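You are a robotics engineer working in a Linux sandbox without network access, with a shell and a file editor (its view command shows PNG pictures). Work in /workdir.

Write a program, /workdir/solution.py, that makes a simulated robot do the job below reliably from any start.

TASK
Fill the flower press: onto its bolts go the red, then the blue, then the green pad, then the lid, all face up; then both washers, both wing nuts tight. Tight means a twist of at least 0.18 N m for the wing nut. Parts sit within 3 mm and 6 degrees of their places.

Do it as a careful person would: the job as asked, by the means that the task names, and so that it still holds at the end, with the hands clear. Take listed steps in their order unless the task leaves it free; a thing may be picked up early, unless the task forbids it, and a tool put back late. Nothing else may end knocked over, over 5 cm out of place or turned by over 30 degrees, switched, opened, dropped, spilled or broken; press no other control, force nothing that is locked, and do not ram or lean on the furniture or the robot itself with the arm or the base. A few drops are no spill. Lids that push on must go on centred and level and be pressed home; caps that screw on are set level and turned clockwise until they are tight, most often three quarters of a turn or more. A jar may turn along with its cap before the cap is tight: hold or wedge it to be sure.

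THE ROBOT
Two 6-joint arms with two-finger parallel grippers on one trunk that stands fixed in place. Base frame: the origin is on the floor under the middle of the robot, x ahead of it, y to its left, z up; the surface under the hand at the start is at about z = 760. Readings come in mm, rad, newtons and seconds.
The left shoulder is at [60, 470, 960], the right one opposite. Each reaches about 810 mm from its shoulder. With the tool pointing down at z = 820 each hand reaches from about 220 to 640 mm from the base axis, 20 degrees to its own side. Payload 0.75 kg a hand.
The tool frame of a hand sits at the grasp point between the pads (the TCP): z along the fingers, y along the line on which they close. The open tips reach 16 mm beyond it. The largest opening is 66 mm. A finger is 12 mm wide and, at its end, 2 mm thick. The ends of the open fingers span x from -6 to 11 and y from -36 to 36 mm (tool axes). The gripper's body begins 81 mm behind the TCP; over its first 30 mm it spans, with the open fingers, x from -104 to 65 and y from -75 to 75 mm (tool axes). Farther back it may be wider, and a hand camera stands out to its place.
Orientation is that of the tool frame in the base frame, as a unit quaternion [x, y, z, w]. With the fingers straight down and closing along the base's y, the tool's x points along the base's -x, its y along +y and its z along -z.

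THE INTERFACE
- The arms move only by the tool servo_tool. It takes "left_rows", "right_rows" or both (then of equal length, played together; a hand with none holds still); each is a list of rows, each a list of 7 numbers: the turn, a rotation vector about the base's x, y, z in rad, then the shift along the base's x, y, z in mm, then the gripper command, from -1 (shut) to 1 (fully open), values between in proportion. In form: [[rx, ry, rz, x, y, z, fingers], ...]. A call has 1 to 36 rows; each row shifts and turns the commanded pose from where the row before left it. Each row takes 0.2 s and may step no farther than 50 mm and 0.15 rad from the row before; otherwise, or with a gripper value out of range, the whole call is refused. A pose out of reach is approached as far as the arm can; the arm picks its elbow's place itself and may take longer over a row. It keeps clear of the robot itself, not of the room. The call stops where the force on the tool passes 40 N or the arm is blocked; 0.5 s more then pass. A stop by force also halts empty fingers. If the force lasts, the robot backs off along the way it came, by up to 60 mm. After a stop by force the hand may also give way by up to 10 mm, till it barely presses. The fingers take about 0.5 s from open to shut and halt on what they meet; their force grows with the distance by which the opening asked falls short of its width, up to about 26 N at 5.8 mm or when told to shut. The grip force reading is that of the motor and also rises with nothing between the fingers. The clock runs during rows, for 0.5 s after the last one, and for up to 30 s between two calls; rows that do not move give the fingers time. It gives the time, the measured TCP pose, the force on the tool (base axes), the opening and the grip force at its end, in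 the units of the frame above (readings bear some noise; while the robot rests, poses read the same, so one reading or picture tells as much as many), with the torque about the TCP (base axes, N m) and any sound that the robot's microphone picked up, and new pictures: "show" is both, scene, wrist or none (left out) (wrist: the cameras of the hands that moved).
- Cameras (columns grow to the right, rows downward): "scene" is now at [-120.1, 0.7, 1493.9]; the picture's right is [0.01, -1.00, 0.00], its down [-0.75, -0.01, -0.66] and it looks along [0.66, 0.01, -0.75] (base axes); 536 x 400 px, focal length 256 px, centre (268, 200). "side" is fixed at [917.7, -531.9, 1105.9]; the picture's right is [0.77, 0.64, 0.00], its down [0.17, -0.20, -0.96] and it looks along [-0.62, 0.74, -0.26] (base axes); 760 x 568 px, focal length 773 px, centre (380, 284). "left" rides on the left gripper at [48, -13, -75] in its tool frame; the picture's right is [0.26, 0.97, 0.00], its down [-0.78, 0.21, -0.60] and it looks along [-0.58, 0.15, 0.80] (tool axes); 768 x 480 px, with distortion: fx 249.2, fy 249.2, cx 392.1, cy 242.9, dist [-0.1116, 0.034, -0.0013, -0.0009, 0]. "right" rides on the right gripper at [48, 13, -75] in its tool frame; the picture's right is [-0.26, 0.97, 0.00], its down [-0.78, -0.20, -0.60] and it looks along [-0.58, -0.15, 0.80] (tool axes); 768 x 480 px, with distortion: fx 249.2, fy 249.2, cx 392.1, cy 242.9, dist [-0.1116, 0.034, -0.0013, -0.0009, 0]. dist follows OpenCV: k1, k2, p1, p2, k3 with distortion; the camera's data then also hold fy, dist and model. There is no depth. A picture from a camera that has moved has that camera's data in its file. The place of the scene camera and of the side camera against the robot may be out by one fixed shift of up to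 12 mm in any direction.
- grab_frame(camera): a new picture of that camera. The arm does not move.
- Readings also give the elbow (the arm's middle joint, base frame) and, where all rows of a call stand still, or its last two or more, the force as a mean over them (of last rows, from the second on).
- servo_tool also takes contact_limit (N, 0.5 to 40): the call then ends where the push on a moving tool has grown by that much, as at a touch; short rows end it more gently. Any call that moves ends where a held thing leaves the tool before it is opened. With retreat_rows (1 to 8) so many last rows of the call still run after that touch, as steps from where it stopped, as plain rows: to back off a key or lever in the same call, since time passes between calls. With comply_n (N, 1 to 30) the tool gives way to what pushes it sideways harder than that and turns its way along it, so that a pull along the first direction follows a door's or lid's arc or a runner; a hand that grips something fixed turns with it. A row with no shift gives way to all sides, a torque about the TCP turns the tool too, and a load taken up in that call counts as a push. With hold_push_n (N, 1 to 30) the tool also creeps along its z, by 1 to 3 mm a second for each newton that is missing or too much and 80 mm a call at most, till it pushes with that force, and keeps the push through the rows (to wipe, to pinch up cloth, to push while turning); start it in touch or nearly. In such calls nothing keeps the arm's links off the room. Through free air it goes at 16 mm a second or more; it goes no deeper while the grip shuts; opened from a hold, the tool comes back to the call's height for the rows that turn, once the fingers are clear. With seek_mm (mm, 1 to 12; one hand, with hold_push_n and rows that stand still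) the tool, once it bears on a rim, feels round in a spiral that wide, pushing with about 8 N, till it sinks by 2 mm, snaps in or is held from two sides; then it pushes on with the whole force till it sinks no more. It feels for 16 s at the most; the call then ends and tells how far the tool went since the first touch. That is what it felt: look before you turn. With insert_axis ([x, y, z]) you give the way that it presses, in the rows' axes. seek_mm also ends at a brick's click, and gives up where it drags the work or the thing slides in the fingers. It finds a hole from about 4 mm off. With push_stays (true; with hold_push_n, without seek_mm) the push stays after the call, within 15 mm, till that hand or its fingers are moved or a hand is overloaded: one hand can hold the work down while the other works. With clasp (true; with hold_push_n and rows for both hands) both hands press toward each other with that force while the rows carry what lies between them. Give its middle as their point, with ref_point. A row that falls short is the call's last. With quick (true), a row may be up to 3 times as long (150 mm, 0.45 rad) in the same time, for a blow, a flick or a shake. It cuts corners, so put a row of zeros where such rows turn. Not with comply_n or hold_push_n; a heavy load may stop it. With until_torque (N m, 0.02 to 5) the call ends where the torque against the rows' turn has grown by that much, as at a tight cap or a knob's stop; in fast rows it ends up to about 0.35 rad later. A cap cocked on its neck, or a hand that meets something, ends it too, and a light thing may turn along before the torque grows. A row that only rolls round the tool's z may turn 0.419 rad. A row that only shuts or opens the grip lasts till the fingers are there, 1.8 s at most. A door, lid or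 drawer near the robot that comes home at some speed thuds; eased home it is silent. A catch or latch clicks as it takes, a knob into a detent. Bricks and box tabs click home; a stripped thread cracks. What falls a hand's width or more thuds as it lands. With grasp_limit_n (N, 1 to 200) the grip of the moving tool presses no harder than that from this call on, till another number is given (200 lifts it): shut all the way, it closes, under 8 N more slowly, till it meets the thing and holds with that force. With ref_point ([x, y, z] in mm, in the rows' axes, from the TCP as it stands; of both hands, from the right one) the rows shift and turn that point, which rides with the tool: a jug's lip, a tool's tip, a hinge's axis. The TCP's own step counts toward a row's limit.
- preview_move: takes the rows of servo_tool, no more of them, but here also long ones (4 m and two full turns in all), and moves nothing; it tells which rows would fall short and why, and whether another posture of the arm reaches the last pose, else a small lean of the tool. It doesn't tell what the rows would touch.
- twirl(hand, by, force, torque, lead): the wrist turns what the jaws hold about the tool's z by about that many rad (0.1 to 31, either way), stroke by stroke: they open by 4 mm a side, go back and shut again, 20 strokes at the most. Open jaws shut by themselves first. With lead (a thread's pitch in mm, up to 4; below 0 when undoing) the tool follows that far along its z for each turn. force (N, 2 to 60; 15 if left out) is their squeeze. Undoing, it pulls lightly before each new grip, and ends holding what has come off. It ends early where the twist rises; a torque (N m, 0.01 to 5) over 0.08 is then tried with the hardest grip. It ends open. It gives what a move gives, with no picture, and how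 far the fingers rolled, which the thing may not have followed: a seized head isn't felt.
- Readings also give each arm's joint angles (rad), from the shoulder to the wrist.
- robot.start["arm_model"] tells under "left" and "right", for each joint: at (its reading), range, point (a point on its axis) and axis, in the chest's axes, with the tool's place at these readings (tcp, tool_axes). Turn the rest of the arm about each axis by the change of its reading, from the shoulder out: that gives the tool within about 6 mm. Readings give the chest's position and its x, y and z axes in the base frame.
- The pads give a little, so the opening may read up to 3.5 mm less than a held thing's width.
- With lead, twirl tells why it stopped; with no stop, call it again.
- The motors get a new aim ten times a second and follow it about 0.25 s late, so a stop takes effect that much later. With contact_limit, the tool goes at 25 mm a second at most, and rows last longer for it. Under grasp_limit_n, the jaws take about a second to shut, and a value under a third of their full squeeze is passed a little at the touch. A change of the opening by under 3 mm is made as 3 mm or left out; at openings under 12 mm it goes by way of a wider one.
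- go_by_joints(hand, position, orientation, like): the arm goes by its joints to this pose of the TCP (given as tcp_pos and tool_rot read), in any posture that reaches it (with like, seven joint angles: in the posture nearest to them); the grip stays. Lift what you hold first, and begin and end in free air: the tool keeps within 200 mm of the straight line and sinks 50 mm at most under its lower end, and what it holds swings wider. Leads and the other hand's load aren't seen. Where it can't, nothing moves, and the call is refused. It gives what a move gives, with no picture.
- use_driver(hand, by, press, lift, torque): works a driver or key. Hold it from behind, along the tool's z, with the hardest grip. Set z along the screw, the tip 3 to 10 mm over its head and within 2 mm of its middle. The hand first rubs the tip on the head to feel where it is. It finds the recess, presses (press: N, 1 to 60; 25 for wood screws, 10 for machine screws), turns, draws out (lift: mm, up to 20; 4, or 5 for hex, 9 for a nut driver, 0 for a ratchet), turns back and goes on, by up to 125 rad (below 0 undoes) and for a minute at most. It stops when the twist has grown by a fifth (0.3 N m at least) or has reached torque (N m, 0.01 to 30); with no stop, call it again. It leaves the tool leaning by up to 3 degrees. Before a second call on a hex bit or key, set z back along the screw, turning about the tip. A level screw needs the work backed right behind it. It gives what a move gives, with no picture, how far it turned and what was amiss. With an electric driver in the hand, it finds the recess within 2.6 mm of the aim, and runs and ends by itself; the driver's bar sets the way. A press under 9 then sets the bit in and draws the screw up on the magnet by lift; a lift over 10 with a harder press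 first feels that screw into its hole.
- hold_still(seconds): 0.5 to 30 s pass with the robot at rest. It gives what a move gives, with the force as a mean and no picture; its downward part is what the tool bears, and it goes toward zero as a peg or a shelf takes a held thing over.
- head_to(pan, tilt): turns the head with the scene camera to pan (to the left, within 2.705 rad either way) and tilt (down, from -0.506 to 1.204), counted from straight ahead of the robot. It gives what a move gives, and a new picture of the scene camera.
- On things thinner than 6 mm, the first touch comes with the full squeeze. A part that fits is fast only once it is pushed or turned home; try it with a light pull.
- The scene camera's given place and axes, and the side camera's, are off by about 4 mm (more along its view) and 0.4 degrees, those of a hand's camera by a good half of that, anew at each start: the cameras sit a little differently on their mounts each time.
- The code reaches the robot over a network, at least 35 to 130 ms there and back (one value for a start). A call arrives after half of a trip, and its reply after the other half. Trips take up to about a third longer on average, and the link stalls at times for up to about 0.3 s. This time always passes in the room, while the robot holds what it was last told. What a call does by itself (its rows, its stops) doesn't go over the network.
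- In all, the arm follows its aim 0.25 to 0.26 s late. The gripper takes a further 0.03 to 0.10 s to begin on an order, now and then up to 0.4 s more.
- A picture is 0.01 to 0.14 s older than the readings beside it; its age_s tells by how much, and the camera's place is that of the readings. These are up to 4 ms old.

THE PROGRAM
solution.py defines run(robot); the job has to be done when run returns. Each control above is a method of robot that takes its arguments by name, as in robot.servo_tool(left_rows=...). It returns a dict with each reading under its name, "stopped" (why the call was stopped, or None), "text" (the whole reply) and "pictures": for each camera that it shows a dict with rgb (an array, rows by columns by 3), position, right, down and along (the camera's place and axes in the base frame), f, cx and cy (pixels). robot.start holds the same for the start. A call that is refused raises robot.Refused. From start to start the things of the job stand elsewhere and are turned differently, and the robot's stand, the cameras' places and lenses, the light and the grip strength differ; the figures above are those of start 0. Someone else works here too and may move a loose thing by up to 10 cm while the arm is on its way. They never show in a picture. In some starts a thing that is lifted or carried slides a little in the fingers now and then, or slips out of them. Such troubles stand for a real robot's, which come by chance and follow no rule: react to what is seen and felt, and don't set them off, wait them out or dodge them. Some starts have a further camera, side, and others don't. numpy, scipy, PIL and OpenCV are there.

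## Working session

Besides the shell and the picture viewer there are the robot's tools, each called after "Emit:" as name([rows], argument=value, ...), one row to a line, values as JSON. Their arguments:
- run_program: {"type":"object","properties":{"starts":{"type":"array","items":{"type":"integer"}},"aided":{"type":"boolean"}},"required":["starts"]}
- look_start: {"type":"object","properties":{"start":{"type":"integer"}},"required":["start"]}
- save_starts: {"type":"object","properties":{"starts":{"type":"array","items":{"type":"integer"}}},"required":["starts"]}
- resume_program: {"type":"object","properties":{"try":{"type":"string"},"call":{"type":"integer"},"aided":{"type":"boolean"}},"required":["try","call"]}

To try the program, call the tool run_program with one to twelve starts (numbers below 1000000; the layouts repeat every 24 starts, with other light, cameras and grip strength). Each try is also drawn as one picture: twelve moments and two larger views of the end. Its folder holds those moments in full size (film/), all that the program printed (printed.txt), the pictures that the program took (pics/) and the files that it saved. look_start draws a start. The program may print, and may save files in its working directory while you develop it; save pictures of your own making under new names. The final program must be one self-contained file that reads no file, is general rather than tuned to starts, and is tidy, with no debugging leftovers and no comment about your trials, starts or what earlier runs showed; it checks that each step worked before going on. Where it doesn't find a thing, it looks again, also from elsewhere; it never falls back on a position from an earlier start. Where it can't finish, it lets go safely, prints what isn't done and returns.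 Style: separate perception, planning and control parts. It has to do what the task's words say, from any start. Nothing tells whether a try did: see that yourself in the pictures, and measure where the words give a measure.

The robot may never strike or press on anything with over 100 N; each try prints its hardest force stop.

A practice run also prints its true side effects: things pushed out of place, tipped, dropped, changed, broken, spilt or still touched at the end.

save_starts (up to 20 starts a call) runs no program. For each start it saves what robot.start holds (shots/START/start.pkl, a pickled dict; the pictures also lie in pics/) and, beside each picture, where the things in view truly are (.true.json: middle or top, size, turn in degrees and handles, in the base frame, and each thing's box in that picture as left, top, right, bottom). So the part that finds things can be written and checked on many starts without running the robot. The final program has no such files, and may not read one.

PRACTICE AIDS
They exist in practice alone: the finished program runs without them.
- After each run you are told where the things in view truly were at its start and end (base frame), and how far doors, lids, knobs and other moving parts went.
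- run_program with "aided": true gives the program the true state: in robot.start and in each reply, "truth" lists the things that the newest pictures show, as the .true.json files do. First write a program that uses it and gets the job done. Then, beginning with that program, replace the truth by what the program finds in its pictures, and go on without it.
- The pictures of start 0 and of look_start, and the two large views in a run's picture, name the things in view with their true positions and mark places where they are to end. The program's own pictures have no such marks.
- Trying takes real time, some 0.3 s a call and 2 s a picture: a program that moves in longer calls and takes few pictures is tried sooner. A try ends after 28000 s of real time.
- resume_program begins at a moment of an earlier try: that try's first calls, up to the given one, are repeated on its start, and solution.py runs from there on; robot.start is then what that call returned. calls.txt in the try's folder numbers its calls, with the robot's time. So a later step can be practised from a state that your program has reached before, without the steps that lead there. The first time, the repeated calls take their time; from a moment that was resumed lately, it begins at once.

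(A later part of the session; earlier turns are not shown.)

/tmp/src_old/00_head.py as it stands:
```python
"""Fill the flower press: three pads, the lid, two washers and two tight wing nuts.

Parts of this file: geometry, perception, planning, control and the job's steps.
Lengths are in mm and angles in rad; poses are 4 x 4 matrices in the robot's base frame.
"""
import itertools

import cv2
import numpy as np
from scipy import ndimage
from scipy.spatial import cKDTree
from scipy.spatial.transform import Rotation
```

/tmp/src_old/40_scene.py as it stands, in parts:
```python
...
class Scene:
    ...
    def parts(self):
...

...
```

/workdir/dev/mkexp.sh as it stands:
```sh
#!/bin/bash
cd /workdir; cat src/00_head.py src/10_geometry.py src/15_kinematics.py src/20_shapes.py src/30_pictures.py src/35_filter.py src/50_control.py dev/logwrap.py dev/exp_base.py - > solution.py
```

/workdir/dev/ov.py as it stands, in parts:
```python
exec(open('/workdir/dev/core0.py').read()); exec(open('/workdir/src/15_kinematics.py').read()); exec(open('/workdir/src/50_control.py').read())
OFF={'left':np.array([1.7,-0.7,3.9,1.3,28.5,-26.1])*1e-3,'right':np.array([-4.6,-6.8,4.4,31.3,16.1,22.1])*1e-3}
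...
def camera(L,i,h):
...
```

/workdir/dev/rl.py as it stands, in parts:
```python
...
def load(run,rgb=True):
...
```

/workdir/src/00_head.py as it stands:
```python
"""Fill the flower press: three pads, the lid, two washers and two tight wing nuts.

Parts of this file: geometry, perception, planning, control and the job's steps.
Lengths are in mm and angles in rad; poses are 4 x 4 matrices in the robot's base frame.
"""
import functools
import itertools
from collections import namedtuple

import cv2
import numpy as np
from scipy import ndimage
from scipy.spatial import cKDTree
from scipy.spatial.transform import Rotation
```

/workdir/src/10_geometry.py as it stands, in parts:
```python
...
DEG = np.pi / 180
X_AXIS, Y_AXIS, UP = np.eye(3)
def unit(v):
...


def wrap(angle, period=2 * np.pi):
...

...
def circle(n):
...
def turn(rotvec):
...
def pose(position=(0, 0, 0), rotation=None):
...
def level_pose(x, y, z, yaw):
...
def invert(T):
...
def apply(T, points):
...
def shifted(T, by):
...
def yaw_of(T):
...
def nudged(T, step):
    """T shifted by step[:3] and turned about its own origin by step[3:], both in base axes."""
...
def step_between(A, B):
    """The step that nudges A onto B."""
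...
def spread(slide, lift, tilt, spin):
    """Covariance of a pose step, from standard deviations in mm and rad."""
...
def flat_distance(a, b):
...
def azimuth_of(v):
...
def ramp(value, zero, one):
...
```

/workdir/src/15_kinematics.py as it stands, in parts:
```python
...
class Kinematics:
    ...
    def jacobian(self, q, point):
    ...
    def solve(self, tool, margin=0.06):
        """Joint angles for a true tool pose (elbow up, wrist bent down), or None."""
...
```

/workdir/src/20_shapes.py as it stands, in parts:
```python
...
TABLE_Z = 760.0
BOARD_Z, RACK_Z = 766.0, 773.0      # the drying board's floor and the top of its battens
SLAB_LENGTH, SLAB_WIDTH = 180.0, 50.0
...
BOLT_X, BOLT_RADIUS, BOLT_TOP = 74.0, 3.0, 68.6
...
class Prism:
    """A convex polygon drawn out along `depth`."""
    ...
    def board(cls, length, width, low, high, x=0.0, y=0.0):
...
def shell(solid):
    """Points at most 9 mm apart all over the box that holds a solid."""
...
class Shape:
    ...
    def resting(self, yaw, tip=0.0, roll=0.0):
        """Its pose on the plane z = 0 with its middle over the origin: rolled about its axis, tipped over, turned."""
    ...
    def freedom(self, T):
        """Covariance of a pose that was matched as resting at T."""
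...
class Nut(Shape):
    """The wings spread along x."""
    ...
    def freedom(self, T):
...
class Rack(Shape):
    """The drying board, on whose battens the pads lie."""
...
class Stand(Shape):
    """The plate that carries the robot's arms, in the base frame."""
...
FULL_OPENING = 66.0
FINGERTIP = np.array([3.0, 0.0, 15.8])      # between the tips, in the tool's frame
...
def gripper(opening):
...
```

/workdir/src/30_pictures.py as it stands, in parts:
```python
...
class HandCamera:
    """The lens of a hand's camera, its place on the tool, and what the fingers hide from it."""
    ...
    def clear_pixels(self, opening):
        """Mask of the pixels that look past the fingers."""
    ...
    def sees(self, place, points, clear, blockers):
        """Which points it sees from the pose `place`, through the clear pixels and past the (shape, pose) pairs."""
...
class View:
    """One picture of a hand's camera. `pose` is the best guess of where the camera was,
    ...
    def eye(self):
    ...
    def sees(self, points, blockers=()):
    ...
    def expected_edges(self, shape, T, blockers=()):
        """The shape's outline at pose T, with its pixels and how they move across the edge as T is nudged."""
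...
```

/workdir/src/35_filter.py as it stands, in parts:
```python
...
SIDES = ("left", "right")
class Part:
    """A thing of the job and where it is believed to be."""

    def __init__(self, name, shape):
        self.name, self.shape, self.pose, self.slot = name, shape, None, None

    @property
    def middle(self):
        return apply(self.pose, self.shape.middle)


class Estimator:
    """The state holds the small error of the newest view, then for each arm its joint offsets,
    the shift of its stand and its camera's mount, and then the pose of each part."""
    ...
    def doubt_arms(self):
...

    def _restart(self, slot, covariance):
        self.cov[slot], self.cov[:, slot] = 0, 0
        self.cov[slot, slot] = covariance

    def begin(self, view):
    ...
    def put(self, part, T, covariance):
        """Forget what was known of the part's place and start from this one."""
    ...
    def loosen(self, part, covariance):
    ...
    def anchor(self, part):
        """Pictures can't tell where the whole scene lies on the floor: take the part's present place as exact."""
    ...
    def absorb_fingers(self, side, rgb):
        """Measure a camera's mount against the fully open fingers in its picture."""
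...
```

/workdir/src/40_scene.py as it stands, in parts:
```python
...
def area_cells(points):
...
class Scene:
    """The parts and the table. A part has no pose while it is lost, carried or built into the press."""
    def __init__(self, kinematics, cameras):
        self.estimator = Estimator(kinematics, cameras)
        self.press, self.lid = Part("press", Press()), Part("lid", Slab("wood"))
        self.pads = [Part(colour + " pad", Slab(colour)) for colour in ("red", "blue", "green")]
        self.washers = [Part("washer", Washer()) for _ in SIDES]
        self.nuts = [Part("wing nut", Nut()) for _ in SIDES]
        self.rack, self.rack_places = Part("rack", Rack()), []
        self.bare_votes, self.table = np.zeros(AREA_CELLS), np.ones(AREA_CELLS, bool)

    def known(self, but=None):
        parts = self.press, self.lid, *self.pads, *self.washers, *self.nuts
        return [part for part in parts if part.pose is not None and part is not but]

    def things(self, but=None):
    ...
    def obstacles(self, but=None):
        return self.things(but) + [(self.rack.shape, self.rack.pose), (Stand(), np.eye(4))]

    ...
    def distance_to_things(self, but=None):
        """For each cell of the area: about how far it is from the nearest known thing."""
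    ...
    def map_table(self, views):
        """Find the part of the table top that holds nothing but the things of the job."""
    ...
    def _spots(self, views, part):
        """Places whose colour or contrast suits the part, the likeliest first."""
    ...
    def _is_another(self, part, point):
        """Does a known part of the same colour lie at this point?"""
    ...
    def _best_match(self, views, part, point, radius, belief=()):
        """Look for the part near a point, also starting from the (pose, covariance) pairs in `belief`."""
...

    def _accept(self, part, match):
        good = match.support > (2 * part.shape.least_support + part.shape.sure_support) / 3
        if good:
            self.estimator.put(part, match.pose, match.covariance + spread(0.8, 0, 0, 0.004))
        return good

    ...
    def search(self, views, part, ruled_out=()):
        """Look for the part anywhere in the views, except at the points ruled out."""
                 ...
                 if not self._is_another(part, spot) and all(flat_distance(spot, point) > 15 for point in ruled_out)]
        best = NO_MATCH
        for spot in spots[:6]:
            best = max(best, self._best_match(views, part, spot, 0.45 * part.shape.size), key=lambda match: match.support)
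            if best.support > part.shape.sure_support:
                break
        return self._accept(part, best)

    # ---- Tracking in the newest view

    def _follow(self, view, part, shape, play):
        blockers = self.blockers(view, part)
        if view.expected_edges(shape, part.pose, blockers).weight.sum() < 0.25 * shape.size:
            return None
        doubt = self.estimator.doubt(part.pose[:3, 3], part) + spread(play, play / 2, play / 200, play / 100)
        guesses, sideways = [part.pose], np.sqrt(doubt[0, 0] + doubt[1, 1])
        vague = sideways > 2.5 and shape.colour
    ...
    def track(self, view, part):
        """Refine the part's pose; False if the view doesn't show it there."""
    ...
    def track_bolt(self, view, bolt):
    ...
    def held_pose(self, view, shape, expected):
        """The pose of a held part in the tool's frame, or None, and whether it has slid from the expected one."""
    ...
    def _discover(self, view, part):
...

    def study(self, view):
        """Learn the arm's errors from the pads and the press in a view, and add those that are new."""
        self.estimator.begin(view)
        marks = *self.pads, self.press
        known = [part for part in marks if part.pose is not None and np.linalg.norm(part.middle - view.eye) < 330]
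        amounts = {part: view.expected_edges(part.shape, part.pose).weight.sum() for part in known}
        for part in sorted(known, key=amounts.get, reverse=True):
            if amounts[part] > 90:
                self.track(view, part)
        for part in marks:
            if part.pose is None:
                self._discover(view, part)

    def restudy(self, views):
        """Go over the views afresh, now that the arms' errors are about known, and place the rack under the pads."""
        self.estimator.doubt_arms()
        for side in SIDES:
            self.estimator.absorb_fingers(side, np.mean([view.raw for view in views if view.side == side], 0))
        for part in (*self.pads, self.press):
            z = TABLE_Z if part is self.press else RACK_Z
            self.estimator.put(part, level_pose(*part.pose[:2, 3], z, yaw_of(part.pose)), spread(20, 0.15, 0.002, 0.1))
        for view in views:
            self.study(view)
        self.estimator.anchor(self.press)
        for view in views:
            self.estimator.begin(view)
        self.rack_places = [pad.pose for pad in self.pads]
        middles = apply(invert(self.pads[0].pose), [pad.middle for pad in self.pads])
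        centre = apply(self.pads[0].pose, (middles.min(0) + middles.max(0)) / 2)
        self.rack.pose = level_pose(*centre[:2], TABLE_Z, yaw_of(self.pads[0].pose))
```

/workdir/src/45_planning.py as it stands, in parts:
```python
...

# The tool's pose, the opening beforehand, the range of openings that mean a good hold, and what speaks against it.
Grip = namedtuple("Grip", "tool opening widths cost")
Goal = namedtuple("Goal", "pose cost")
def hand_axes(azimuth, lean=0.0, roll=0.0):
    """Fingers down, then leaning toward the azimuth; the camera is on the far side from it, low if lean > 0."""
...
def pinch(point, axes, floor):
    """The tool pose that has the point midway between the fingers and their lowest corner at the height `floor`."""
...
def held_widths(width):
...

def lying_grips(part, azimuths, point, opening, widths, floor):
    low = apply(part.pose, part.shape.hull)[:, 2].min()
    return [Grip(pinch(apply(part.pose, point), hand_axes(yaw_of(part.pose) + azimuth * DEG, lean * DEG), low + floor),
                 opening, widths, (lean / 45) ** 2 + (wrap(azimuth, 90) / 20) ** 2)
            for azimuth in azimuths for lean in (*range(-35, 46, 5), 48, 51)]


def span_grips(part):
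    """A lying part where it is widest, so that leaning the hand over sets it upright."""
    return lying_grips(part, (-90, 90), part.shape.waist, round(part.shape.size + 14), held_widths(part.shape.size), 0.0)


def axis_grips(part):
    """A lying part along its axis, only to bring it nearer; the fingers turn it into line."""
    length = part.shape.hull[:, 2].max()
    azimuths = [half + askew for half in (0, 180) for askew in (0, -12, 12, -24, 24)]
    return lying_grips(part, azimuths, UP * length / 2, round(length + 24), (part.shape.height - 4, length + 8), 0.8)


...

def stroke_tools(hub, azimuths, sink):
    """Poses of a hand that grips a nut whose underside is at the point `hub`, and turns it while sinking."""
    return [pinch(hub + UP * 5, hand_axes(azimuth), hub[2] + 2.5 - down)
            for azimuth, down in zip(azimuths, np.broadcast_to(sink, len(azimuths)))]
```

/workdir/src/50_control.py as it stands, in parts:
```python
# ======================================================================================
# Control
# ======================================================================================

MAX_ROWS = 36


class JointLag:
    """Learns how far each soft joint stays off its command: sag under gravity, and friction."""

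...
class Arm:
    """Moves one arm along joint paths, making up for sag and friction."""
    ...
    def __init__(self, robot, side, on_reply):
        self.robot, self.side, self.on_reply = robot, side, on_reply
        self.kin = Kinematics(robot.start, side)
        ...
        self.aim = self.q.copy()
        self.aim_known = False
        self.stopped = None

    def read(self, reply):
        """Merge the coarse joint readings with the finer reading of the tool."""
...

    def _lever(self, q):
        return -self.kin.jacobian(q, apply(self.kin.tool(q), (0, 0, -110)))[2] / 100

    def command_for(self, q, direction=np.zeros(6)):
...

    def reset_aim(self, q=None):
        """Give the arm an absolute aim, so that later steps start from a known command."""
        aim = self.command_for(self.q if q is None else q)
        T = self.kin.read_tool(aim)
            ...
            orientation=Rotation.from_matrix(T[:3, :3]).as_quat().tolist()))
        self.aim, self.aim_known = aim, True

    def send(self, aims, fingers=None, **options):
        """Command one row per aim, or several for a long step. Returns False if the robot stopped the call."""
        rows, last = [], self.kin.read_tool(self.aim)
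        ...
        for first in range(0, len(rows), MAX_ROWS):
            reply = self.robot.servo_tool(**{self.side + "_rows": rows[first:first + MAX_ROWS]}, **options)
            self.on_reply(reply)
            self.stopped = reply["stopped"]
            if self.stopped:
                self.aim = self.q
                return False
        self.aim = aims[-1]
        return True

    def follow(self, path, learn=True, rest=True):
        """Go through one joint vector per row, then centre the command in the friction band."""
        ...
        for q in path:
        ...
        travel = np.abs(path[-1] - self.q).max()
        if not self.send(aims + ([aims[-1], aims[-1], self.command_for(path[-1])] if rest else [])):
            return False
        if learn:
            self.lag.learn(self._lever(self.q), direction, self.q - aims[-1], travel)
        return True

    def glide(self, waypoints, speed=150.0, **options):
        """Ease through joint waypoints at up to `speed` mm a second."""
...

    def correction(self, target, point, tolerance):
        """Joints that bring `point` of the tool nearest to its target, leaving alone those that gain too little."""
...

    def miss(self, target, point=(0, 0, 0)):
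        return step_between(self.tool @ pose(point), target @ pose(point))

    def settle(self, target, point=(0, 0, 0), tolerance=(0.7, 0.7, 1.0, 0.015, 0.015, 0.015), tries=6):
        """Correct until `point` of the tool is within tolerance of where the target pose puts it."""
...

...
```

```bash
cd /workdir; cat > src/46_planner.py <<'E'


# ======================================================================================
# Planning 2: which arm, which grip, where to, and by which way
# ======================================================================================

Move = namedtuple("Move", "arm grip goal cost")     # `grip` is an index into the list of grips
HOPELESS = 25.0                                     # no plan may cost more
OVERHEAD = TABLE_Z + 90                             # above all things of the job
STROKE_END = {"left": -45 * DEG, "right": -135 * DEG}       # of the last joint; keeps the hand's back outward
WRIST_TURN = 160 * DEG


def least_gap(points, obstacles, margin=0.0):
    return min(np.min(shape.gap(apply(invert(T), points)) - margin) for shape, T in obstacles)


def turned_goals(T, count, cost=0.0):
    return [Goal(T @ level_pose(0, 0, 0, 2 * np.pi * i / count), cost) for i in range(count)]


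class Planner:
    def __init__(self, scene, arms):
        self.scene, self.arms = scene, arms

    def other(self, arm):
        return next(other for other in self.arms.values() if other is not arm)

    def other_hand(self, arm):
        return gripper(round(self.other(arm).opening)), self.other(arm).tool

    # ---- What a pose costs

    @staticmethod
    def strain(arm, tool):
        """Grows toward the limits of the arm's reach and of its wrist."""
        q, slack = arm.kin.solve(tool, 0.13), arm.kin.slack(tool)
        if q is None or slack < 11 or arm.kin.solve(shifted(tool, UP * 60)) is None:
            return np.inf
        return (1.5 * ramp(slack, 45, 10) ** 2 + ramp(q[4], 0.75, 0.25) + ramp(abs(q[3]), 0.9, 2.0)
                + 0.5 * ramp(np.abs(arm.kin.limits - q[:, None]).min(), 0.4, 0.1) + 0.05 * abs(q[5]))

    def crowding(self, arm, tool, opening, but=None):
        """Grows as the hand nears the table or a thing; the fingertips may graze what is right under them."""
        skin = gripper(opening).skin
        points, back = apply(tool, skin), FINGERTIP[2] - skin[:, 2]
        body_height = points[back > 60, 2].min() - TABLE_Z
        if body_height < 4 or points[:, 2].min() < TABLE_Z - 2:
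            return np.inf
        gap = least_gap(points + np.outer(back < 60, 4 * UP), self.scene.obstacles(but) + [self.other_hand(arm)], 0.03 * back)
        return np.inf if gap < 0.5 else 2.5 * ramp(gap, 5, 0.5) ** 2 + ramp(body_height, 26, 4) ** 2

    # ---- Choosing a move

    def best_goal(self, arm, part, hold, opening, goals, bound=HOPELESS):
        """The goal that is cheapest for a part held at the pose `hold` in the tool's frame, with its whole cost."""
        best, to_tool = None, invert(hold)
        options = [Goal(goal.pose, goal.cost + self.strain(arm, goal.pose @ to_tool)) for goal in goals if goal.cost < bound]
        for T, cost in sorted(options, key=lambda goal: goal.cost)[:12]:
            if cost < bound:
                cost += self.crowding(arm, T @ to_tool, opening, part)
            if cost < bound:
                best, bound = Goal(T, cost), cost - 0.03
        return best

    def choose(self, arms, part, grips, goals):
        """The cheapest way for one of the arms to take the part to one of the goals, or None."""
        best, bound, cheapest = None, HOPELESS, min((goal.cost for goal in goals), default=HOPELESS)
        picks = [Move(arm, i, None, grip.cost + self.strain(arm, grip.tool)) for arm in arms for i, grip in enumerate(grips)]
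        for arm, i, _, cost in sorted(picks, key=lambda move: move.cost):
            if cost + cheapest < bound:
                tool, opening = grips[i][:2]
                cost += self.crowding(arm, tool, opening, part)
                goal = self.best_goal(arm, part, invert(tool) @ part.pose, opening, goals, bound - cost)
                if goal:
                    best, bound = Move(arm, i, goal.pose, cost + goal.cost), cost + goal.cost - 0.03
        return best

    # ---- Places to put things

    def free_rack_places(self, part):
        return [goal for T in self.scene.rack_places if least_gap(apply(T, part.shape.skin), self.scene.things(part)) > 3
                for goal in turned_goals(T, 2, flat_distance(T[:3, 3], self.scene.press.middle) / 300)]

    def free_spots(self, part, origin, carrier, user):
        """A few roomy points of the table, each with a cost, where `carrier` can leave a small part for `user`."""
        scene = self.scene
        room, inland = scene.distance_to_things(part), ndimage.distance_transform_edt(scene.table) * AREA_CELL
        cost = (3 * ramp(room, 55, 25) ** 2 + 3 * ramp(inland, 75, 30) ** 2 + flat_distance(AREA, origin) / 500
                + np.maximum(flat_distance(AREA, user.kin.shoulder) - 535, 0) / 30
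                + 6 * ramp(flat_distance(AREA, carrier.kin.shoulder), 600, 720) ** 2)
        cost[(room < 25) | (inland < 30) | (AREA[..., 0] > scene.press.middle[0] + 65)] = np.inf
        spots = []
        while len(spots) < 3 and cost.min() < HOPELESS:
            point = AREA.reshape(-1, 3)[cost.argmin()]
            spots.append((point, cost.min()))
            cost[flat_distance(AREA, point) < 30] = np.inf
        return spots

    def table_goals(self, part, origin, carrier, user, tips):
        """Poses on free spots, tipped from upright by one of the angles in `tips`, which maps them to their costs."""
        attitudes = [(part.shape.resting(yaw * DEG, tip), cost) for tip, cost in tips.items() for yaw in range(0, 360, 30)]
        return [Goal(shifted(T, point), cost + extra)
                for point, cost in self.free_spots(part, origin, carrier, user) for T, extra in attitudes]

    def can_slide(self, goal):
        """Is the press's straight way to the goal free, and on the table?"""
        press = self.scene.press
        step, obstacles = step_between(press.pose, goal), self.scene.obstacles(press)
        edge = shell(Prism.board(SLAB_LENGTH, SLAB_WIDTH, 3, 7))
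        enough = min(7.0, least_gap(apply(press.pose, edge), obstacles) - 0.5)
        swept = np.vstack([apply(nudged(press.pose, step * share), edge) for share in (0.2, 0.5, 1.0)])
        return least_gap(swept, obstacles) > enough and self.scene.table[area_cells(swept)].mean() > 0.98

    def press_goals(self, worker, bolt, home):
        """Poses of the press, near its home, in which `worker` can turn a nut on the bolt."""
        now, goals = self.scene.press.pose, []
        askew = wrap(yaw_of(self.scene.rack.pose) - yaw_of(home), np.pi)
        for x, y, share in itertools.product(range(-48, 13, 12), range(-220, 221, 10), (0, 0.5, 1)):
            T = nudged(home, np.array([x, y, 0, 0, 0, share * askew]))
            tool = self.stroke_start(worker, apply(T, bolt.tip))
            cost = (flat_distance(T[:3, 3], now[:3, 3]) + flat_distance(T[:3, 3], home[:3, 3])) / 200 + abs(share * askew)
            if worker.kin.slack(tool) > 22:
                goals.append(Goal(T, cost + 2 * self.strain(worker, tool)))
        free = (goal for goal in sorted(goals, key=lambda goal: goal.cost) if goal.cost < HOPELESS and self.can_slide(goal.pose))
        return list(itertools.islice(free, 60))

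    # ---- Strokes that turn a nut

    @staticmethod
    def azimuth_at(arm, point, wrist):
        """Which way a hand faces that points straight down at a point with its last joint at `wrist`."""
        return azimuth_of(point - arm.kin.shoulder - arm.kin.stand) + wrist + arm.kin.offsets[5]

    def stroke_start(self, arm, hub):
        return stroke_tools(hub, [self.azimuth_at(arm, hub, STROKE_END[arm.side] + np.pi)], 0)[0]

    def stroke(self, arm, hub, start, end, sink):
        azimuths = np.linspace(start, end, int(abs(end - start) / 0.14) + 2)[1:]
        return [self.joints(arm, tool) for tool in stroke_tools(hub, azimuths, sink)]

    # ---- Paths

    @staticmethod
    def joints(arm, tool):
        """Joint angles for the pose or, if it is a little out of reach, for a nearer one."""
        inward = unit((arm.kin.shoulder - tool[:3, 3]) * [1, 1, 0])
        for distance in (0, 2, 5, 10, 20, 35, -10, -30):
            q = arm.kin.solve(shifted(tool, inward * distance), 0.03)
            if q is not None:
                return q
        raise Setback("a pose is out of the %s arm's reach" % arm.side)

    def line(self, arm, start, end):
        step = step_between(start, end)
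        count = int(max(np.linalg.norm(step[:3]) / 8, np.linalg.norm(step[3:]) / 0.05)) + 1
        return [self.joints(arm, nudged(start, step * (i + 1) / count)) for i in range(count)]

    def route(self, arm, tool, floor=0.0):
        """Joint paths up, across and down to a pose, as low as the things on the way allow but not under `floor`."""
        skin = gripper(round(max(arm.opening, arm.fingers))).skin[::3]
        if arm.load:
            skin = np.vstack([skin, apply(arm.load.hold, arm.load.part.shape.skin)])
        obstacles = self.scene.obstacles() + [self.other_hand(arm)]

        def raised(T, height):
            return shifted(T, UP * max(0.0, height - apply(T, skin)[:, 2].min()))

        best, widest = None, -np.inf
        for height in np.unique(np.maximum(TABLE_Z + np.array([35, 60, 84, 104, 135, 190]), floor)):
            start, end = raised(arm.tool, height), raised(tool, height)
            try:
                first, last = self.joints(arm, start), self.joints(arm, end)
                count = int(np.abs((last - first) * [600, 500, 400, 220, 220, 130]).max() / 18) + 2
                across = [self.joints(arm, raised(arm.kin.tool(q), height)) for q in np.linspace(first, last, count)]
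                legs = self.line(arm, arm.tool, start), across, self.line(arm, end, tool)
            except Setback:
                continue
            gap = least_gap(np.vstack([apply(arm.kin.tool(q), skin) for q in across]), obstacles)
            if gap > widest + 1:
                best, widest = legs, gap
            if gap > 12:
                break
        if widest < 2:
            raise Setback("the %s hand has no free way" % arm.side)
        return best

    # ---- Where to look from

    @staticmethod
    def viewpoint(arm, camera, point, distance, axes, slant=0.14):
        """A pose with about these axes that shows the point from a distance; it leans as far as reach demands."""
        outward, skin = unit((point - arm.kin.shoulder) * [1, 1, 0]), gripper(FULL_OPENING).skin
        for lean in np.arange(0, 61, 3) * DEG:
            R = turn(np.cross(outward, UP) * lean) @ axes
            T = pose(point - R @ (camera.mount[:3, 3] + unit([-slant, 0, 1]) * distance), R)
            T = shifted(T, UP * max(0.0, OVERHEAD + 8 - apply(T, skin)[:, 2].min()))
            if arm.kin.solve(T, 0.12) is not None and arm.kin.slack(T) > 22:
                return T
        return None

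    def close_viewpoints(self, arm, camera, part, point):
        """Poses all around that show the place, the clearest first."""
        points, clear = point + circle(10) * min(0.5 * part.shape.size, 70), camera.clear_pixels(FULL_OPENING)
        blockers, options = self.scene.things(part) + [self.other_hand(arm)], []
        for wrist in np.array([0, 70, -70, 135, -135]) * DEG:
            axes = hand_axes(self.azimuth_at(arm, point, wrist))
            T = self.viewpoint(arm, camera, point, 185 if part.shape.small else 215, axes, 0.3)
            if T is not None and self.crowding(arm, T, FULL_OPENING) < 0.1:
                options.append((round(camera.sees(T @ camera.mount, points, clear, blockers).mean() * 3), T))
        return [T for _, T in sorted(options, key=lambda option: -option[0])]

    def peeks(self, arm, camera, tool, points):
        """Two poses beside this one from which the camera sees the points past the load, from different sides."""
        clear, options = camera.clear_pixels(arm.opening), []
        for radius, direction in itertools.product((20, 35, 50), circle(12)):
            T = shifted(tool, radius * direction)
            if arm.kin.solve(T) is not None and least_gap(apply(T, gripper(FULL_OPENING).skin), [self.other_hand(arm)]) > 8:
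                place = T @ camera.mount
                shown = camera.sees(place, points, clear, [(arm.load.part.shape, T @ arm.load.hold)]).mean()
                options.append((4 * shown - radius / 150, (place[:3, 3] - points.mean(0))[:2], T))
        if not options:
            raise Setback("there is no room to look at the bolts")
        _, sight, first = max(options, key=lambda option: option[0])
        sideways = unit(sight)[::-1] * [1, -1]
        return [max(options, key=lambda option: option[0] + abs(option[1] @ sideways) / 60)[2], first]
E
cat /tmp/o0 /tmp/o1 | grep -c . ; grep -A1 MISS /tmp/o0 /tmp/o1; grep -A1 '^15' /tmp/o1
```

```text
0
```

```bash
cd /workdir; python3 - <<'E'
p='src/00_head.py'; s=open(p).read()
s=s.rstrip('\n')+'''


class Setback(Exception):
    """A step didn't work out as planned."""

'''
open(p,'w').write(s)

p='src/45_planning.py'; s=open(p).read()
s=s.replace('''# The tool's pose, the opening beforehand, the range of openings that mean a good hold, and what speaks against it.
Grip = namedtuple("Grip", "tool opening widths cost")''','''# The tool's pose, the opening beforehand, the range of openings that mean a good hold, what speaks against it,
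# and how much farther down to aim so that the fingertips bear on the table.
Grip = namedtuple("Grip", "tool opening widths cost bear", defaults=[0.0])''')
s=s.replace("def lying_grips(part, azimuths, point, opening, widths, floor):","def lying_grips(part, azimuths, point, opening, widths, bear):").replace("low + floor),","low + 1.2),").replace("(wrap(azimuth, 90) / 20) ** 2)","(wrap(azimuth, 90) / 20) ** 2, bear)")
s=s.replace("held_widths(part.shape.size), 0.0)","held_widths(part.shape.size), 2.5)").replace("length + 8), 0.8)","length + 8), 0.0)")
a=s.index('def stroke_tools(')
s=s[:a]+'''def hub_tool(hub, azimuth):
    """The pose of a hand that is to turn a nut whose underside is at the point `hub`."""
    return pinch(hub + UP * 5, hand_axes(azimuth), hub[2] + 2.5)
'''
open(p,'w').write(s)

p='src/46_planner.py'; s=open(p).read()
a=s.index('    def stroke_start('); b=s.index('    # ---- Paths')
s=s[:a]+'''    def stroke_start(self, arm, hub):
        return hub_tool(hub, self.azimuth_at(arm, hub, STROKE_END[arm.side] + np.pi))

    def stroke(self, arm, tool, hub, angle):
        """The joint path that turns a pose by the angle about the upright through `hub`."""
        turns = np.linspace(0, angle, int(abs(angle) / 0.14) + 2)[1:]
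        return [self.joints(arm, pose(hub, turn(UP * part)) @ shifted(tool, -hub)) for part in turns]

'''+s[b:]
open(p,'w').write(s)

p='src/50_control.py'; s=open(p).read()
s=s.replace('# Control\n','# Control 1: the arms\n')
s=s.replace('''MAX_ROWS = 36
''','''MAX_ROWS = 36

# What a hand carries: the part, its pose in the tool's frame, the grip, and the pose that it was taken from.
Load = namedtuple("Load", "part hold grip origin")
''')
s=s.replace('''        self.aim_known = False
        self.stopped = None
''','''        self.load = None
''').replace("        self.aim, self.aim_known = aim, True\n","        self.aim = aim\n")
s=s.replace("def reset_aim(self, q=None):","def reset_aim(self):").replace("self.command_for(self.q if q is None else q)","self.command_for(self.q)")
s=s.replace('''or several for a long step. Returns False if the robot stopped the call."""''','''or several for a long step."""''')
s=s.replace('''            self.stopped = reply["stopped"]
            if self.stopped:
                self.aim = self.q
                return False
        self.aim = aims[-1]
        return True
''','''            if reply["stopped"]:
                self.aim = self.q
                raise Setback(reply["stopped"])
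        self.aim = aims[-1]
''').replace("def send(self, aims, fingers=None, **options):","def send(self, aims, fingers=None):").replace("rows[first:first + MAX_ROWS]}, **options)","rows[first:first + MAX_ROWS]})")
s=s.replace('''        if not self.send(aims + ([aims[-1], aims[-1], self.command_for(path[-1])] if rest else [])):
            return False
''','''        self.send(aims + ([aims[-1], aims[-1], self.command_for(path[-1])] if rest else []))
''').replace('''self.q - aims[-1], travel)
        return True
''','''self.q - aims[-1], travel)
''')
a=s.index('    def glide('); b=s.index('    def correction(')
s=s[:a]+'''    def _eased(self, qs, speed):
        tools = [self.kin.tool(q) for q in qs]
        steps = np.array([step_between(a, b) for a, b in zip(tools, tools[1:])])
        lengths = np.maximum.reduce([np.linalg.norm(steps[:, :3], axis=1), 260 * np.linalg.norm(steps[:, 3:], axis=1),
                                     np.abs(np.diff(qs, axis=0) * [500, 400, 300, 230, 230, 230]).max(1)])
        along = np.concatenate([[0], np.cumsum(lengths + 1e-6)])
        share = [1.0]
        while max(share) * along[-1] > 0.2 * speed:
            n = len(share) + 1
            share = np.minimum(np.minimum(np.arange(1, n + 1), np.arange(n, 0, -1)), 4) ** 1.5
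            share = share / share.sum()
        return list(np.stack([np.interp(np.cumsum(share) * along[-1], along, qs[:, j]) for j in range(6)], 1))

    def glide(self, *legs, speed=150.0, learn=True):
        """Ease through each list of joint waypoints in turn, at up to `speed` mm a second."""
        path = [self.q]
        for leg in legs:
            path += self._eased(np.array([path[-1], *leg]), speed)
        self.follow(path[1:], learn)

'''+s[b:]
a=s.index('    def settle(')
s=s[:a]+'''    def settle(self, target, point, slide, lift, spin=0.015, tries=6):
        """Correct until `point` of the tool is that near to where the target pose puts it."""
        tolerance = np.array([slide, slide, lift, 0.015, 0.015, spin])
        for _ in range(tries):
            q = self.correction(target, point, tolerance)
            if (np.abs(self.miss(target, point)) < tolerance).all() or np.array_equal(q, self.q):
                break
            self.glide([q], speed=40)

    def shoulder_arc(self, point):
        """How a point of the tool shifts, and the joints that do it, as the shoulder alone raises it by 1 mm."""
        shift = self.kin.jacobian(self.q, apply(self.tool, point))[:3, 1]
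        return shift / shift[2], np.eye(6)[1] / shift[2]

    def bear_down(self, distance):
        """Aim lower with the shoulder alone, so that the other joints stay put in their friction."""
        self.glide([self.q - self.shoulder_arc(FINGERTIP)[1] * distance], speed=12, learn=False)

    def open_to(self, opening):
        if abs(opening - self.fingers) > 1:
            self.send([self.aim] * 4, np.linspace(self.opening, opening, 4)[[0, 1, 3, 3]])

    def shut_on(self, widths):
        """Shut gently, then hard. Returns whether the opening has come to rest in the range `widths`."""
        self.send([self.aim] * 6, np.append(np.linspace(self.opening, widths[0], 5)[1:], [0, 0]))
        return self.holds(widths)

    def holds(self, widths):
        return widths[0] < self.opening < widths[1]
'''
s=s.replace("def miss(self, target, point=(0, 0, 0)):","def miss(self, target, point):")
open(p,'w').write(s)

p='src/35_filter.py'; s=open(p).read()
s=s.replace('''    """A thing of the job and where it is believed to be."""''','''    """A thing of the job and where it is believed to be. `trail` is where to look first once it has no pose."""''')
s=s.replace('''name, shape, None, None
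''','''name, shape, None, None
        self.sure, self.trail = False, None
''')
open(p,'w').write(s)
E
cat > src/60_looking.py <<'E'


# ======================================================================================
# Control 2: moving about and looking
# ======================================================================================

OUTWARD = {"left": 1, "right": -1}
PARK = {side: pose((250, 430 * sign, 1000), hand_axes(-10 * DEG * sign)) for side, sign in OUTWARD.items()}
SWEEP = {"left": [(330, 190), (330, 0), (470, 30), (470, 220), (620, 230), (620, 40)],
         "right": [(330, -30), (330, -230), (470, -260), (470, -80), (600, -120), (600, -280)]}


class Lookout:
    """Moves the hands through free air and finds things with their cameras."""

    def __init__(self, robot):
        self.robot = robot
        self.arms = {side: Arm(robot, side, self._read) for side in SIDES}
        self.cameras = {side: HandCamera(robot.start, side) for side in SIDES}
        self.scene = Scene({side: arm.kin for side, arm in self.arms.items()}, self.cameras)
        self.planner = Planner(self.scene, self.arms)
        self.holder = None          # the arm that holds the press

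    def _read(self, reply):
        for arm in self.arms.values():
            arm.read(reply)

    def pause(self):
        self._read(self.robot.hold_still(seconds=0.5))

    def park(self, arm):
        if flat_distance(arm.tool[:3, 3], PARK[arm.side][:3, 3]) > 60:
            arm.glide(*self.planner.route(arm, PARK[arm.side], OVERHEAD), speed=200)

    def travel(self, arm, tool, floor=0.0):
        if self.planner.other(arm) is not self.holder:
            self.park(self.planner.other(arm))
        arm.glide(*self.planner.route(arm, tool, floor), speed=120 if arm.load else 180)

    def go_straight(self, arm, tool, speed=60, learn=True):
        arm.glide(self.planner.line(arm, arm.tool, tool), speed=speed, learn=learn)

    def look(self, arm):
        self.pause()
        raw = self.robot.grab_frame(camera=arm.side)["pictures"][arm.side]["rgb"]
        in_the_way = [self.planner.other_hand(arm)]
        if arm.load:
            in_the_way.append((arm.load.part.shape, arm.tool @ arm.load.hold))
        view = View(raw, self.cameras[arm.side], arm.q, arm.opening, in_the_way)
        self.scene.estimator.begin(view)
        return view

    def views_from(self, arm, tools):
        for tool in tools:
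            if tool is not None:
                self.travel(arm, tool, OVERHEAD)
                arm.open_to(FULL_OPENING)
                yield self.look(arm)

    # ---- The whole table

    def sweep(self, arm, variant):
        """Views of the arm's half of the table; each variant looks from other places."""
        shift = 35 * circle(5)[variant % 5] * bool(variant)
        axes = hand_axes(-25 * DEG * OUTWARD[arm.side] * (variant % 4))
        return self.views_from(arm, (self.planner.viewpoint(arm, self.cameras[arm.side], shift + (*point, TABLE_Z), 240, axes)
                                     for point in SWEEP[arm.side]))

    def _twisted_views(self, arm):
        """Views of a pad and of the press with the wrist turned and bent every way, which tell its errors apart."""
        scene, sign = self.scene, OUTWARD[arm.side]
        pad = min(scene.pads, key=lambda part: flat_distance(part.middle, (scene.press.middle + arm.kin.shoulder) / 2))
        for part, azimuth, lean, roll in ((pad, -120, 0, 0), (pad, -120, 25, -90), (pad, 50, 25, 30), (pad, 50, 0, 0),
                                          (scene.press, -20, 30, 0)):
            axes = hand_axes(azimuth * sign * DEG, lean * DEG, roll * sign * DEG)
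            yield from self.views_from(arm, [self.planner.viewpoint(arm, self.cameras[arm.side], part.middle, 195, axes)])

    def survey(self, variant):
        """Learn the errors of both arms and find the parts."""
        scene, views = self.scene, []
        scene.forget()
        for side, arm in self.arms.items():
            arm.reset_aim()
            scene.estimator.absorb_fingers(side, self.robot.start["pictures"][side]["rgb"])
        left, right = self.arms.values()
        for arm in (left, right):
            views += map(scene.study, self.sweep(arm, variant))
        for part in (*scene.pads, scene.press):
            if part.pose is None:
                raise Setback("the %s is not in sight" % part.name)
        for arm in (right, left):
            views += map(scene.study, self._twisted_views(arm))
        if not scene.restudy(views):
            raise Setback("the views don't agree")
        scene.map_table(views)
        for part in (scene.lid, *scene.washers, *scene.nuts):
            self._examine_spots(views, part, 2)
        scene.map_table([])

    # ---- One part

    def inspect(self, part, point):
        """Three close views of a place."""
        for arm in sorted(self.arms.values(), key=lambda arm: flat_distance(point, arm.kin.shoulder)
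                          + 0.3 * flat_distance(point, arm.tool[:3, 3])):
            tools = self.planner.close_viewpoints(arm, self.cameras[arm.side], part, point)[:3]
            if tools and arm is not self.holder:
                return list(self.views_from(arm, sorted(tools, key=lambda T: arm.kin.solve(T)[5] * np.sign(-arm.q[5]))))
        return []

    def _examine_spots(self, views, part, count):
        """Search the views; unless that is conclusive, look closely at the likeliest spots."""
        for spot in self.scene.search(views, part)[:count]:
            if self.scene.identify(self.inspect(part, spot), part, spot):
                break
        return part.sure

    def locate(self, part):
        """Make sure of the part's place: where it was, then near there, then all over the table."""
        if part.sure:
            return
        point = part.trail if part.pose is None else part.middle
        if point is not None:
            views = self.inspect(part, point)
            if self.scene.identify(views, part, point) or self._examine_spots(views, part, 1):
                return
        for variant in (1, 2):
            views = [view for arm in self.arms.values() if arm is not self.holder for view in self.sweep(arm, variant)]
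            if self._examine_spots(views, part, 3):
                return
        raise Setback("the %s is not in sight" % part.name)
E
cat /tmp/o0 /tmp/o1 | grep -c . ; grep -A1 MISS /tmp/o0 /tmp/o1; grep -A1 '^15' /tmp/o1
```

```text
12
/tmp/o1:15/ 46 pr[0.7 0.1 0.2] t0/0 li[-0.8 -0.6 -0.3] t0/0 wa[-0.3 0.4 0.5] t0/0 wa[-0. -1.1 0.4] t2/0 wi[ 0. -0.1 0.5] t90/90 wing nut MISSING 
/tmp/o1-     [[.83],[.84],[.6,.0,.0],[.55],[.0,.27,.21,.28,.24,.32]]
15/ 46 pr[0.7 0.1 0.2] t0/0 li[-0.8 -0.6 -0.3] t0/0 wa[-0.3 0.4 0.5] t0/0 wa[-0. -1.1 0.4] t2/0 wi[ 0. -0.1 0.5] t90/90 wing nut MISSING 
     [[.83],[.84],[.6,.0,.0],[.55],[.0,.27,.21,.28,.24,.32]]
```

```bash
cd /workdir; python3 - <<'E'
p='src/40_scene.py'; s=open(p).read()
a=s.index('    def _accept('); b=s.index('    # ---- Tracking in the newest view')
s=s[:a]+'''    def _accept(self, part, match, enough):
        if match.support > enough:
            self.estimator.put(part, match.pose, match.covariance + spread(0.8, 0, 0, 0.004))
        part.sure = match.support > enough
        return part.sure

    def identify(self, views, part, point):
        """Do these close views show the part near the point?"""
        shape, belief = part.shape, []
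        if part.pose is not None:
            belief = [(part.pose, self.estimator.cov[part.slot, part.slot] + shape.freedom(part.pose))]
        part.lose(point)
        return self._accept(part, self._best_match(views, part, point, 10 + 0.4 * shape.size, belief),
                            (shape.least_support + shape.sure_support) / 2)

    def search(self, views, part):
        """Look for the part all over the views. Unless it is found beyond doubt, returns the likeliest spots."""
        spots = []
        for spot in [spot for spot in self._spots(views, part) if not self._is_another(part, spot)][:5]:
            match = self._best_match(views, part, spot, 0.45 * part.shape.size)
            if self._accept(part, match, part.shape.sure_support):
                return []
            if match.support > part.shape.least_support + 0.04:
                spots.append((match.support, apply(match.pose, part.shape.middle)))
            else:
                spots.append((0, spot))
        return [spot for _, spot in sorted(spots, key=lambda entry: -entry[0])]

'''+s[b:]
s=s.replace('''    def known(self, but=None):
        parts = self.press, self.lid, *self.pads, *self.washers, *self.nuts
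        return [part for part in parts if''','''    def forget(self):
        for part in self.known():
            part.lose(None)
        self.bare_votes[:], self.table[:] = 0, True
        self.estimator.forget_arms()

    def known(self, but=None):
        parts = self.press, self.lid, *self.pads, *self.washers, *self.nuts
        return [part for part in parts if''')
s=s.replace('''        return self.things(but) + [(self.rack.shape, self.rack.pose), (Stand(), np.eye(4))]''','''        return self.things(but) + [(Stand(), np.eye(4))] + [(Rack(), self.rack)] * (self.rack is not None)''')
s=s.replace('self.rack, self.rack_places = Part("rack", Rack()), []','self.rack, self.rack_places = None, []').replace('self.rack.pose','self.rack')
a=s.index('    def study(')
s=s[:a]+'''    def study(self, view):
        """Learn the arm's errors from the pads and the press in a view, and add those that are new."""
        self.estimator.begin(view)
        marks = *self.pads, self.press
        known = [part for part in marks if part.pose is not None and np.linalg.norm(part.middle - view.eye) < 330]
        amounts = {part: view.expected_edges(part.shape, part.pose).weight.sum() for part in known}
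        view.agreements = [self.track(view, part) for part in sorted(known, key=amounts.get, reverse=True) if amounts[part] > 90]
        for part in marks:
            if part.pose is None:
                self._discover(view, part)
        return view

    def restudy(self, views):
        """Go over the views afresh, now that the arms' errors are about known, and place the rack under the pads.
        Returns whether the views of each arm mostly agree."""
        self.estimator.doubt_arms()
        for side in SIDES:
            self.estimator.absorb_fingers(side, np.mean([view.raw for view in views if view.side == side], 0))
        for part in (*self.pads, self.press):
            z = TABLE_Z if part is self.press else RACK_Z
            self.estimator.put(part, level_pose(*part.pose[:2, 3], z, yaw_of(part.pose)), spread(20, 0.15, 0.002, 0.1))
            part.sure = True
        for view in views:
            self.study(view)
        self.estimator.anchor(self.press)
        for view in views:
            self.estimator.begin(view)
        self.rack_places = [pad.pose for pad in self.pads]
        middles = apply(invert(self.pads[0].pose), [pad.middle for pad in self.pads])
        centre = apply(self.pads[0].pose, (middles.min(0) + middles.max(0)) / 2)
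        self.rack = level_pose(*centre[:2], TABLE_Z, yaw_of(self.pads[0].pose))
        return all(np.mean([False] + [agrees for view in views if view.side == side for agrees in view.agreements]) > 0.55
                   for side in SIDES)
'''
open(p,'w').write(s)
p='src/35_filter.py'; s=open(p).read()
s=s.replace('''        return apply(self.pose, self.shape.middle)
''','''        return apply(self.pose, self.shape.middle)

    def lose(self, trail):
        self.pose, self.sure, self.trail = None, False, trail
''').replace('''    def _restart(self''','''    def forget_arms(self):
        for kinematics in self.kinematics.values():
            kinematics.offsets[:], kinematics.stand[:] = 0, 0
        self.doubt_arms()

    def _restart(self''')
open(p,'w').write(s)
p='src/46_planner.py'; s=open(p).read()
s=s.replace('self.scene.rack.pose','self.scene.rack')
open(p,'w').write(s)
E
cat > src/65_handling.py <<'E'


# ======================================================================================
# Control 3: handling
# ======================================================================================

NUT_SINKS, PITCH = 2.7, 1.0         # how far a nut drops over its bolt before the thread begins
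TIGHT_READING = 0.33                # N m at the wrist: the 0.18 asked for, the joint's friction and a margin


class HoleSearch:
    """Where a bolt may be from where it was seen, given the places at which a part has failed to drop over it."""

    def __init__(self, catch):
        steps = np.arange(-25, 26) * catch / 5
        self.catch, self.offsets = catch, np.dstack(np.meshgrid(steps, steps, [0.0]))
        distance = np.linalg.norm(self.offsets, axis=2) / catch
        self.belief = np.exp(-0.5 * distance ** 2) + 0.03 * np.exp(-0.1 * distance ** 2)

    def best(self):
        return self.offsets.reshape(-1, 3)[ndimage.gaussian_filter(self.belief, 3).argmax()]

    def rule_out(self, offset):
        self.belief *= 1 - 0.85 * np.exp(-(flat_distance(self.offsets, offset) / self.catch) ** 4)


class Hands(Lookout):
    """Picks things up, sets them down, puts them over the bolts and turns the nuts."""

    def pick(self, move, part, grips_for):
        arm, grip = move.arm, grips_for(part)[move.grip]
        self.travel(arm, shifted(grip.tool, UP * 55))
        arm.open_to(max(grip.opening, 44))
        part.sure = False
        for height in (55, 20, 35):
            self.go_straight(arm, shifted(grip.tool, UP * height), 90)
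            seen = self.scene.track(self.look(arm), part)
            grip = grips_for(part)[move.grip]
            if seen and height < 55:
                break
        else:
            raise Setback("the %s is no longer where it was" % part.name)
        arm.open_to(grip.opening)
        self._lower_around(arm, grip)
        if not arm.shut_on(grip.widths):
            raise Setback("the fingers missed the %s" % part.name)
        hold = invert(arm.tool) @ part.pose
        across = apply(hold, part.shape.hull)[:, 1]
        arm.load = Load(part, shifted(hold, -Y_AXIS * (across.min() + across.max()) / 2), grip, part.pose)
        part.lose(part.middle)

    def _lower_around(self, arm, grip):
        for height, lift in ((12, 2.5), (0, 0.7)):
            self.go_straight(arm, shifted(grip.tool, UP * height), 40, learn=bool(height))
            arm.settle(shifted(grip.tool, UP * height), FINGERTIP, 0.7 + height / 12, lift, tries=4)
        if grip.bear:
            arm.bear_down(grip.bear)

    @staticmethod
    def check_load(arm):
        if not arm.holds(arm.load.grip.widths):
            raise Setback("the %s has slipped" % arm.load.part.name)

    def let_go(self, arm):
        """Open and rise. The part is expected where it was held."""
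        part, hold, grip, _ = arm.load
        self.scene.estimator.put(part, arm.tool @ hold, spread(1.5, 1.5, 0.02, 0.03))
        arm.load = None
        arm.open_to(grip.opening)
        self.go_straight(arm, shifted(arm.tool, UP * 45), learn=False)

    def put_down(self, arm, goal):
        tool = goal @ invert(arm.load.hold)
        self.travel(arm, shifted(tool, UP * 10))
        self.check_load(arm)
        self.go_straight(arm, shifted(tool, UP * 1.5), 25)
        arm.settle(shifted(tool, UP * 1.5), FINGERTIP, 3, 1.2, 0.05, tries=3)
        arm.bear_down(1.5)
        self.let_go(arm)

    # ---- Over the bolts

    def _see_load(self, arm, view):
        """Measure the load's pose in the hand; returns whether it has slid."""
        self.check_load(arm)
        hold, slid = self.scene.held_pose(view, arm.load.part.shape, arm.load.hold)
        if hold is not None:
            arm.load = arm.load._replace(hold=hold)
        return slid

    def _tool_for(self, arm, place, shift):
        """The tool's pose that has the load at `place` in the frame of the press, then shifted."""
        return shifted(self.scene.press.pose @ place @ invert(arm.load.hold), shift)

    def _see_bolts(self, arm, place, bolts):
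        scene, press = self.scene, self.scene.press
        points = apply(press.pose, [point + rim for bolt in bolts for point in (bolt.tip, bolt.foot + UP * bolt.seat)
                                    for rim in 6 * circle(4)])
        scene.estimator.loosen(press, spread(0.5, 0.05, 0.001, 0.004))
        peeks = self.planner.peeks(arm, self.cameras[arm.side], self._tool_for(arm, place, UP * 11), points)
        self.travel(arm, peeks[0])
        seen = False
        for tool in peeks:
            self.go_straight(arm, tool, 90)
            view = self.look(arm)
            self._see_load(arm, view)
            seen = scene.track(view, press)
            seen |= any([scene.track_bolt(view, bolt) for bolt in bolts])
        if not seen:
            press.sure = False
            raise Setback("the press is no longer where it was")

    def _touch_down(self, arm, tool, catch, depth):
        """Bring the load just over its place and bear down. Returns where it landed and how far it sank."""
        point = arm.load.hold[:3, 3]
        self.go_straight(arm, shifted(tool, UP * 6), learn=False)
        arc = arm.shoulder_arc(point)[0]
        spin = 0.03 if arm.load.part.shape.small else 0.005
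        arm.settle(shifted(tool, arc * 3.5), point, catch, 1.4, spin, tries=4)
        height = -arm.miss(tool, point)[2]
        arm.settle(shifted(tool, arc * height), point, 0.4 * catch, 1.0, spin)
        landing = -arm.miss(tool, point)[:3]
        arm.bear_down(landing[2] + depth)
        return landing - arc * landing[2], arm.miss(tool, point)[2]

    def put_over(self, arm, place, bolts, catch, depth):
        """Get the load's holes over the bolts. At `place` its underside is level with their tips; it drops
        over them from up to `catch` off, and then by at least `depth`."""
        search = HoleSearch(catch)
        for attempt in range(12):
            if attempt % 4 == 0:
                self._see_bolts(arm, place, bolts)
            offset = search.best()
            landing, sunk = self._touch_down(arm, self._tool_for(arm, place, offset), catch, depth + 2.5)
            self.check_load(arm)
            if sunk > 0.6 * depth:
                return
            search.rule_out(offset + landing)
            self.go_straight(arm, shifted(arm.tool, UP * 7), 30, learn=False)
        raise Setback("the %s won't go over the bolt" % arm.load.part.name)

    def lower_load(self, arm, z):
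        """Straight down along the bolts until the load's underside is at the height z."""
        for _ in range(3):
            excess = (arm.tool @ arm.load.hold)[2, 3] - z
            if excess < 1.5:
                return
            self.go_straight(arm, shifted(arm.tool, -UP * excess), 25, learn=False)
            self.check_load(arm)
        raise Setback("the %s sticks on the bolts" % arm.load.part.name)

    # ---- The press

    def hold_press(self, move, grips_for):
        """Grip the base, slide it to the move's goal and hold it down there."""
        arm, press = move.arm, self.scene.press
        self.pick(move, press, grips_for)
        hold, arm.load, self.holder = arm.load.hold, None, arm
        self._note_press(arm.tool @ hold)
        tool = move.goal @ invert(press.pose) @ arm.tool
        if flat_distance(tool[:3, 3], arm.tool[:3, 3]) > 3:
            self.go_straight(arm, tool, 50, learn=False)
            arm.settle(tool, FINGERTIP, 3, 3, 0.03, tries=2)
        self.go_straight(arm, shifted(arm.tool, -UP * 8), 20, learn=False)
        self._note_press(arm.tool @ hold)

    def _note_press(self, T):
        self.scene.estimator.put(self.scene.press, level_pose(*T[:2, 3], TABLE_Z, yaw_of(T)), spread(1.2, 0.2, 0.005, 0.012))

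    def release_press(self):
        arm, self.holder = self.holder, None
        if arm:
            arm.follow([arm.q], learn=False)
            arm.open_to(FULL_OPENING)
            self.go_straight(arm, shifted(arm.tool, UP * 60), learn=False)
            self._note_press(self.scene.press.pose)
            self.scene.press.sure = self.scene.track(self.look(arm), self.scene.press)

    # ---- Turning a nut

    def _turn(self, arm, tool, hub, end, step, push):
        """Turn the gripped nut clockwise until the last joint is at `end` or the nut is tight. Returns whether it is."""
        angle, firm = end - arm.q[5], 0
        path = self.planner.stroke(arm, shifted(tool, -UP * push), hub, angle)
        for piece in np.array_split(path, min(int(abs(angle) / step) + 1, len(path))):
            arm.follow(list(piece), learn=False, rest=False)
            self.check_load(arm)
            firm = firm + 1 if arm.torque[2] > TIGHT_READING - 0.04 else 0
            if arm.torque[2] > TIGHT_READING and (firm > 1 or arm.twist > TIGHT_READING):
                return True
        return False

    def _release_nut(self, arm, z):
        """Relax the wrist, open, and note where the nut is on its bolt."""
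        arm.follow([arm.q], learn=False, rest=False)
        nut, T = arm.load.part, arm.tool @ arm.load.hold
        arm.load = None
        self.scene.estimator.put(nut, level_pose(*T[:2, 3], z, yaw_of(T)), spread(1.0, 0.3, 0.01, 0.08))
        arm.open_to(Nut.size + 14)

    def start_nut(self, arm):
        """Turn the nut that has just dropped over its bolt as far as the wrist goes, so that the thread takes."""
        angle = arm.q[5] + WRIST_TURN
        self._turn(arm, arm.tool, (arm.tool @ arm.load.hold)[:3, 3], -WRIST_TURN, 7.0, 3.0)
        self._release_nut(arm, TABLE_Z + BOLT_TOP - NUT_SINKS - PITCH * angle / (2 * np.pi))

    def turn_nut(self, arm, nut, seat):
        """One stroke: turn the open hand back, grip the hub and turn on. Returns whether the nut is tight."""
        def approach():
            hub, end = nut.pose[:3, 3], STROKE_END[arm.side]
            middle = self.planner.azimuth_at(arm, hub, end + 110 * DEG)
            return hub_tool(hub, middle + wrap(yaw_of(nut.pose) - middle, np.pi))

        back = self.planner.joints(arm, approach())[5] - arm.q[5]
        arm.follow(self.planner.stroke(arm, approach(), nut.pose[:3, 3], -back)[-2::-1] + [self.planner.joints(arm, approach())])
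        self.scene.track(self.look(arm), nut)
        tool, hub = approach(), nut.pose[:3, 3]
        arm.settle(tool, FINGERTIP, 0.7, 1.0, 0.06, tries=4)
        grip = Grip(tool, Nut.size + 14, held_widths(Nut.width), 0)
        if not arm.shut_on(grip.widths):
            raise Setback("the fingers missed the nut's hub")
        arm.load = Load(nut, invert(tool) @ nut.pose, grip, None)
        before, near_seat = arm.q[5], hub[2] < seat + 1.3
        tight = self._turn(arm, tool, hub, STROKE_END[arm.side], 0.45 if near_seat else 7.0, 1.0)
        self._release_nut(arm, max(seat, hub[2] - PITCH * (before - arm.q[5]) / (2 * np.pi)))
        return tight
E
python3 - <<'E'
p='/workdir/src/50_control.py'; s=open(p).read()
s=s.replace('''    def _lever(self, q):''','''    @property
    def twist(self):
        """The clockwise torque of the last joint in N m, from how far it trails its command."""
        return WRIST_STIFFNESS * (self.q[5] - self.aim[5])

    def _lever(self, q):''').replace("MAX_ROWS = 36\n","MAX_ROWS = 36\nWRIST_STIFFNESS = 10.0      # N m per rad\n")
open(p,'w').write(s)
E
```

```text
(no output)
```

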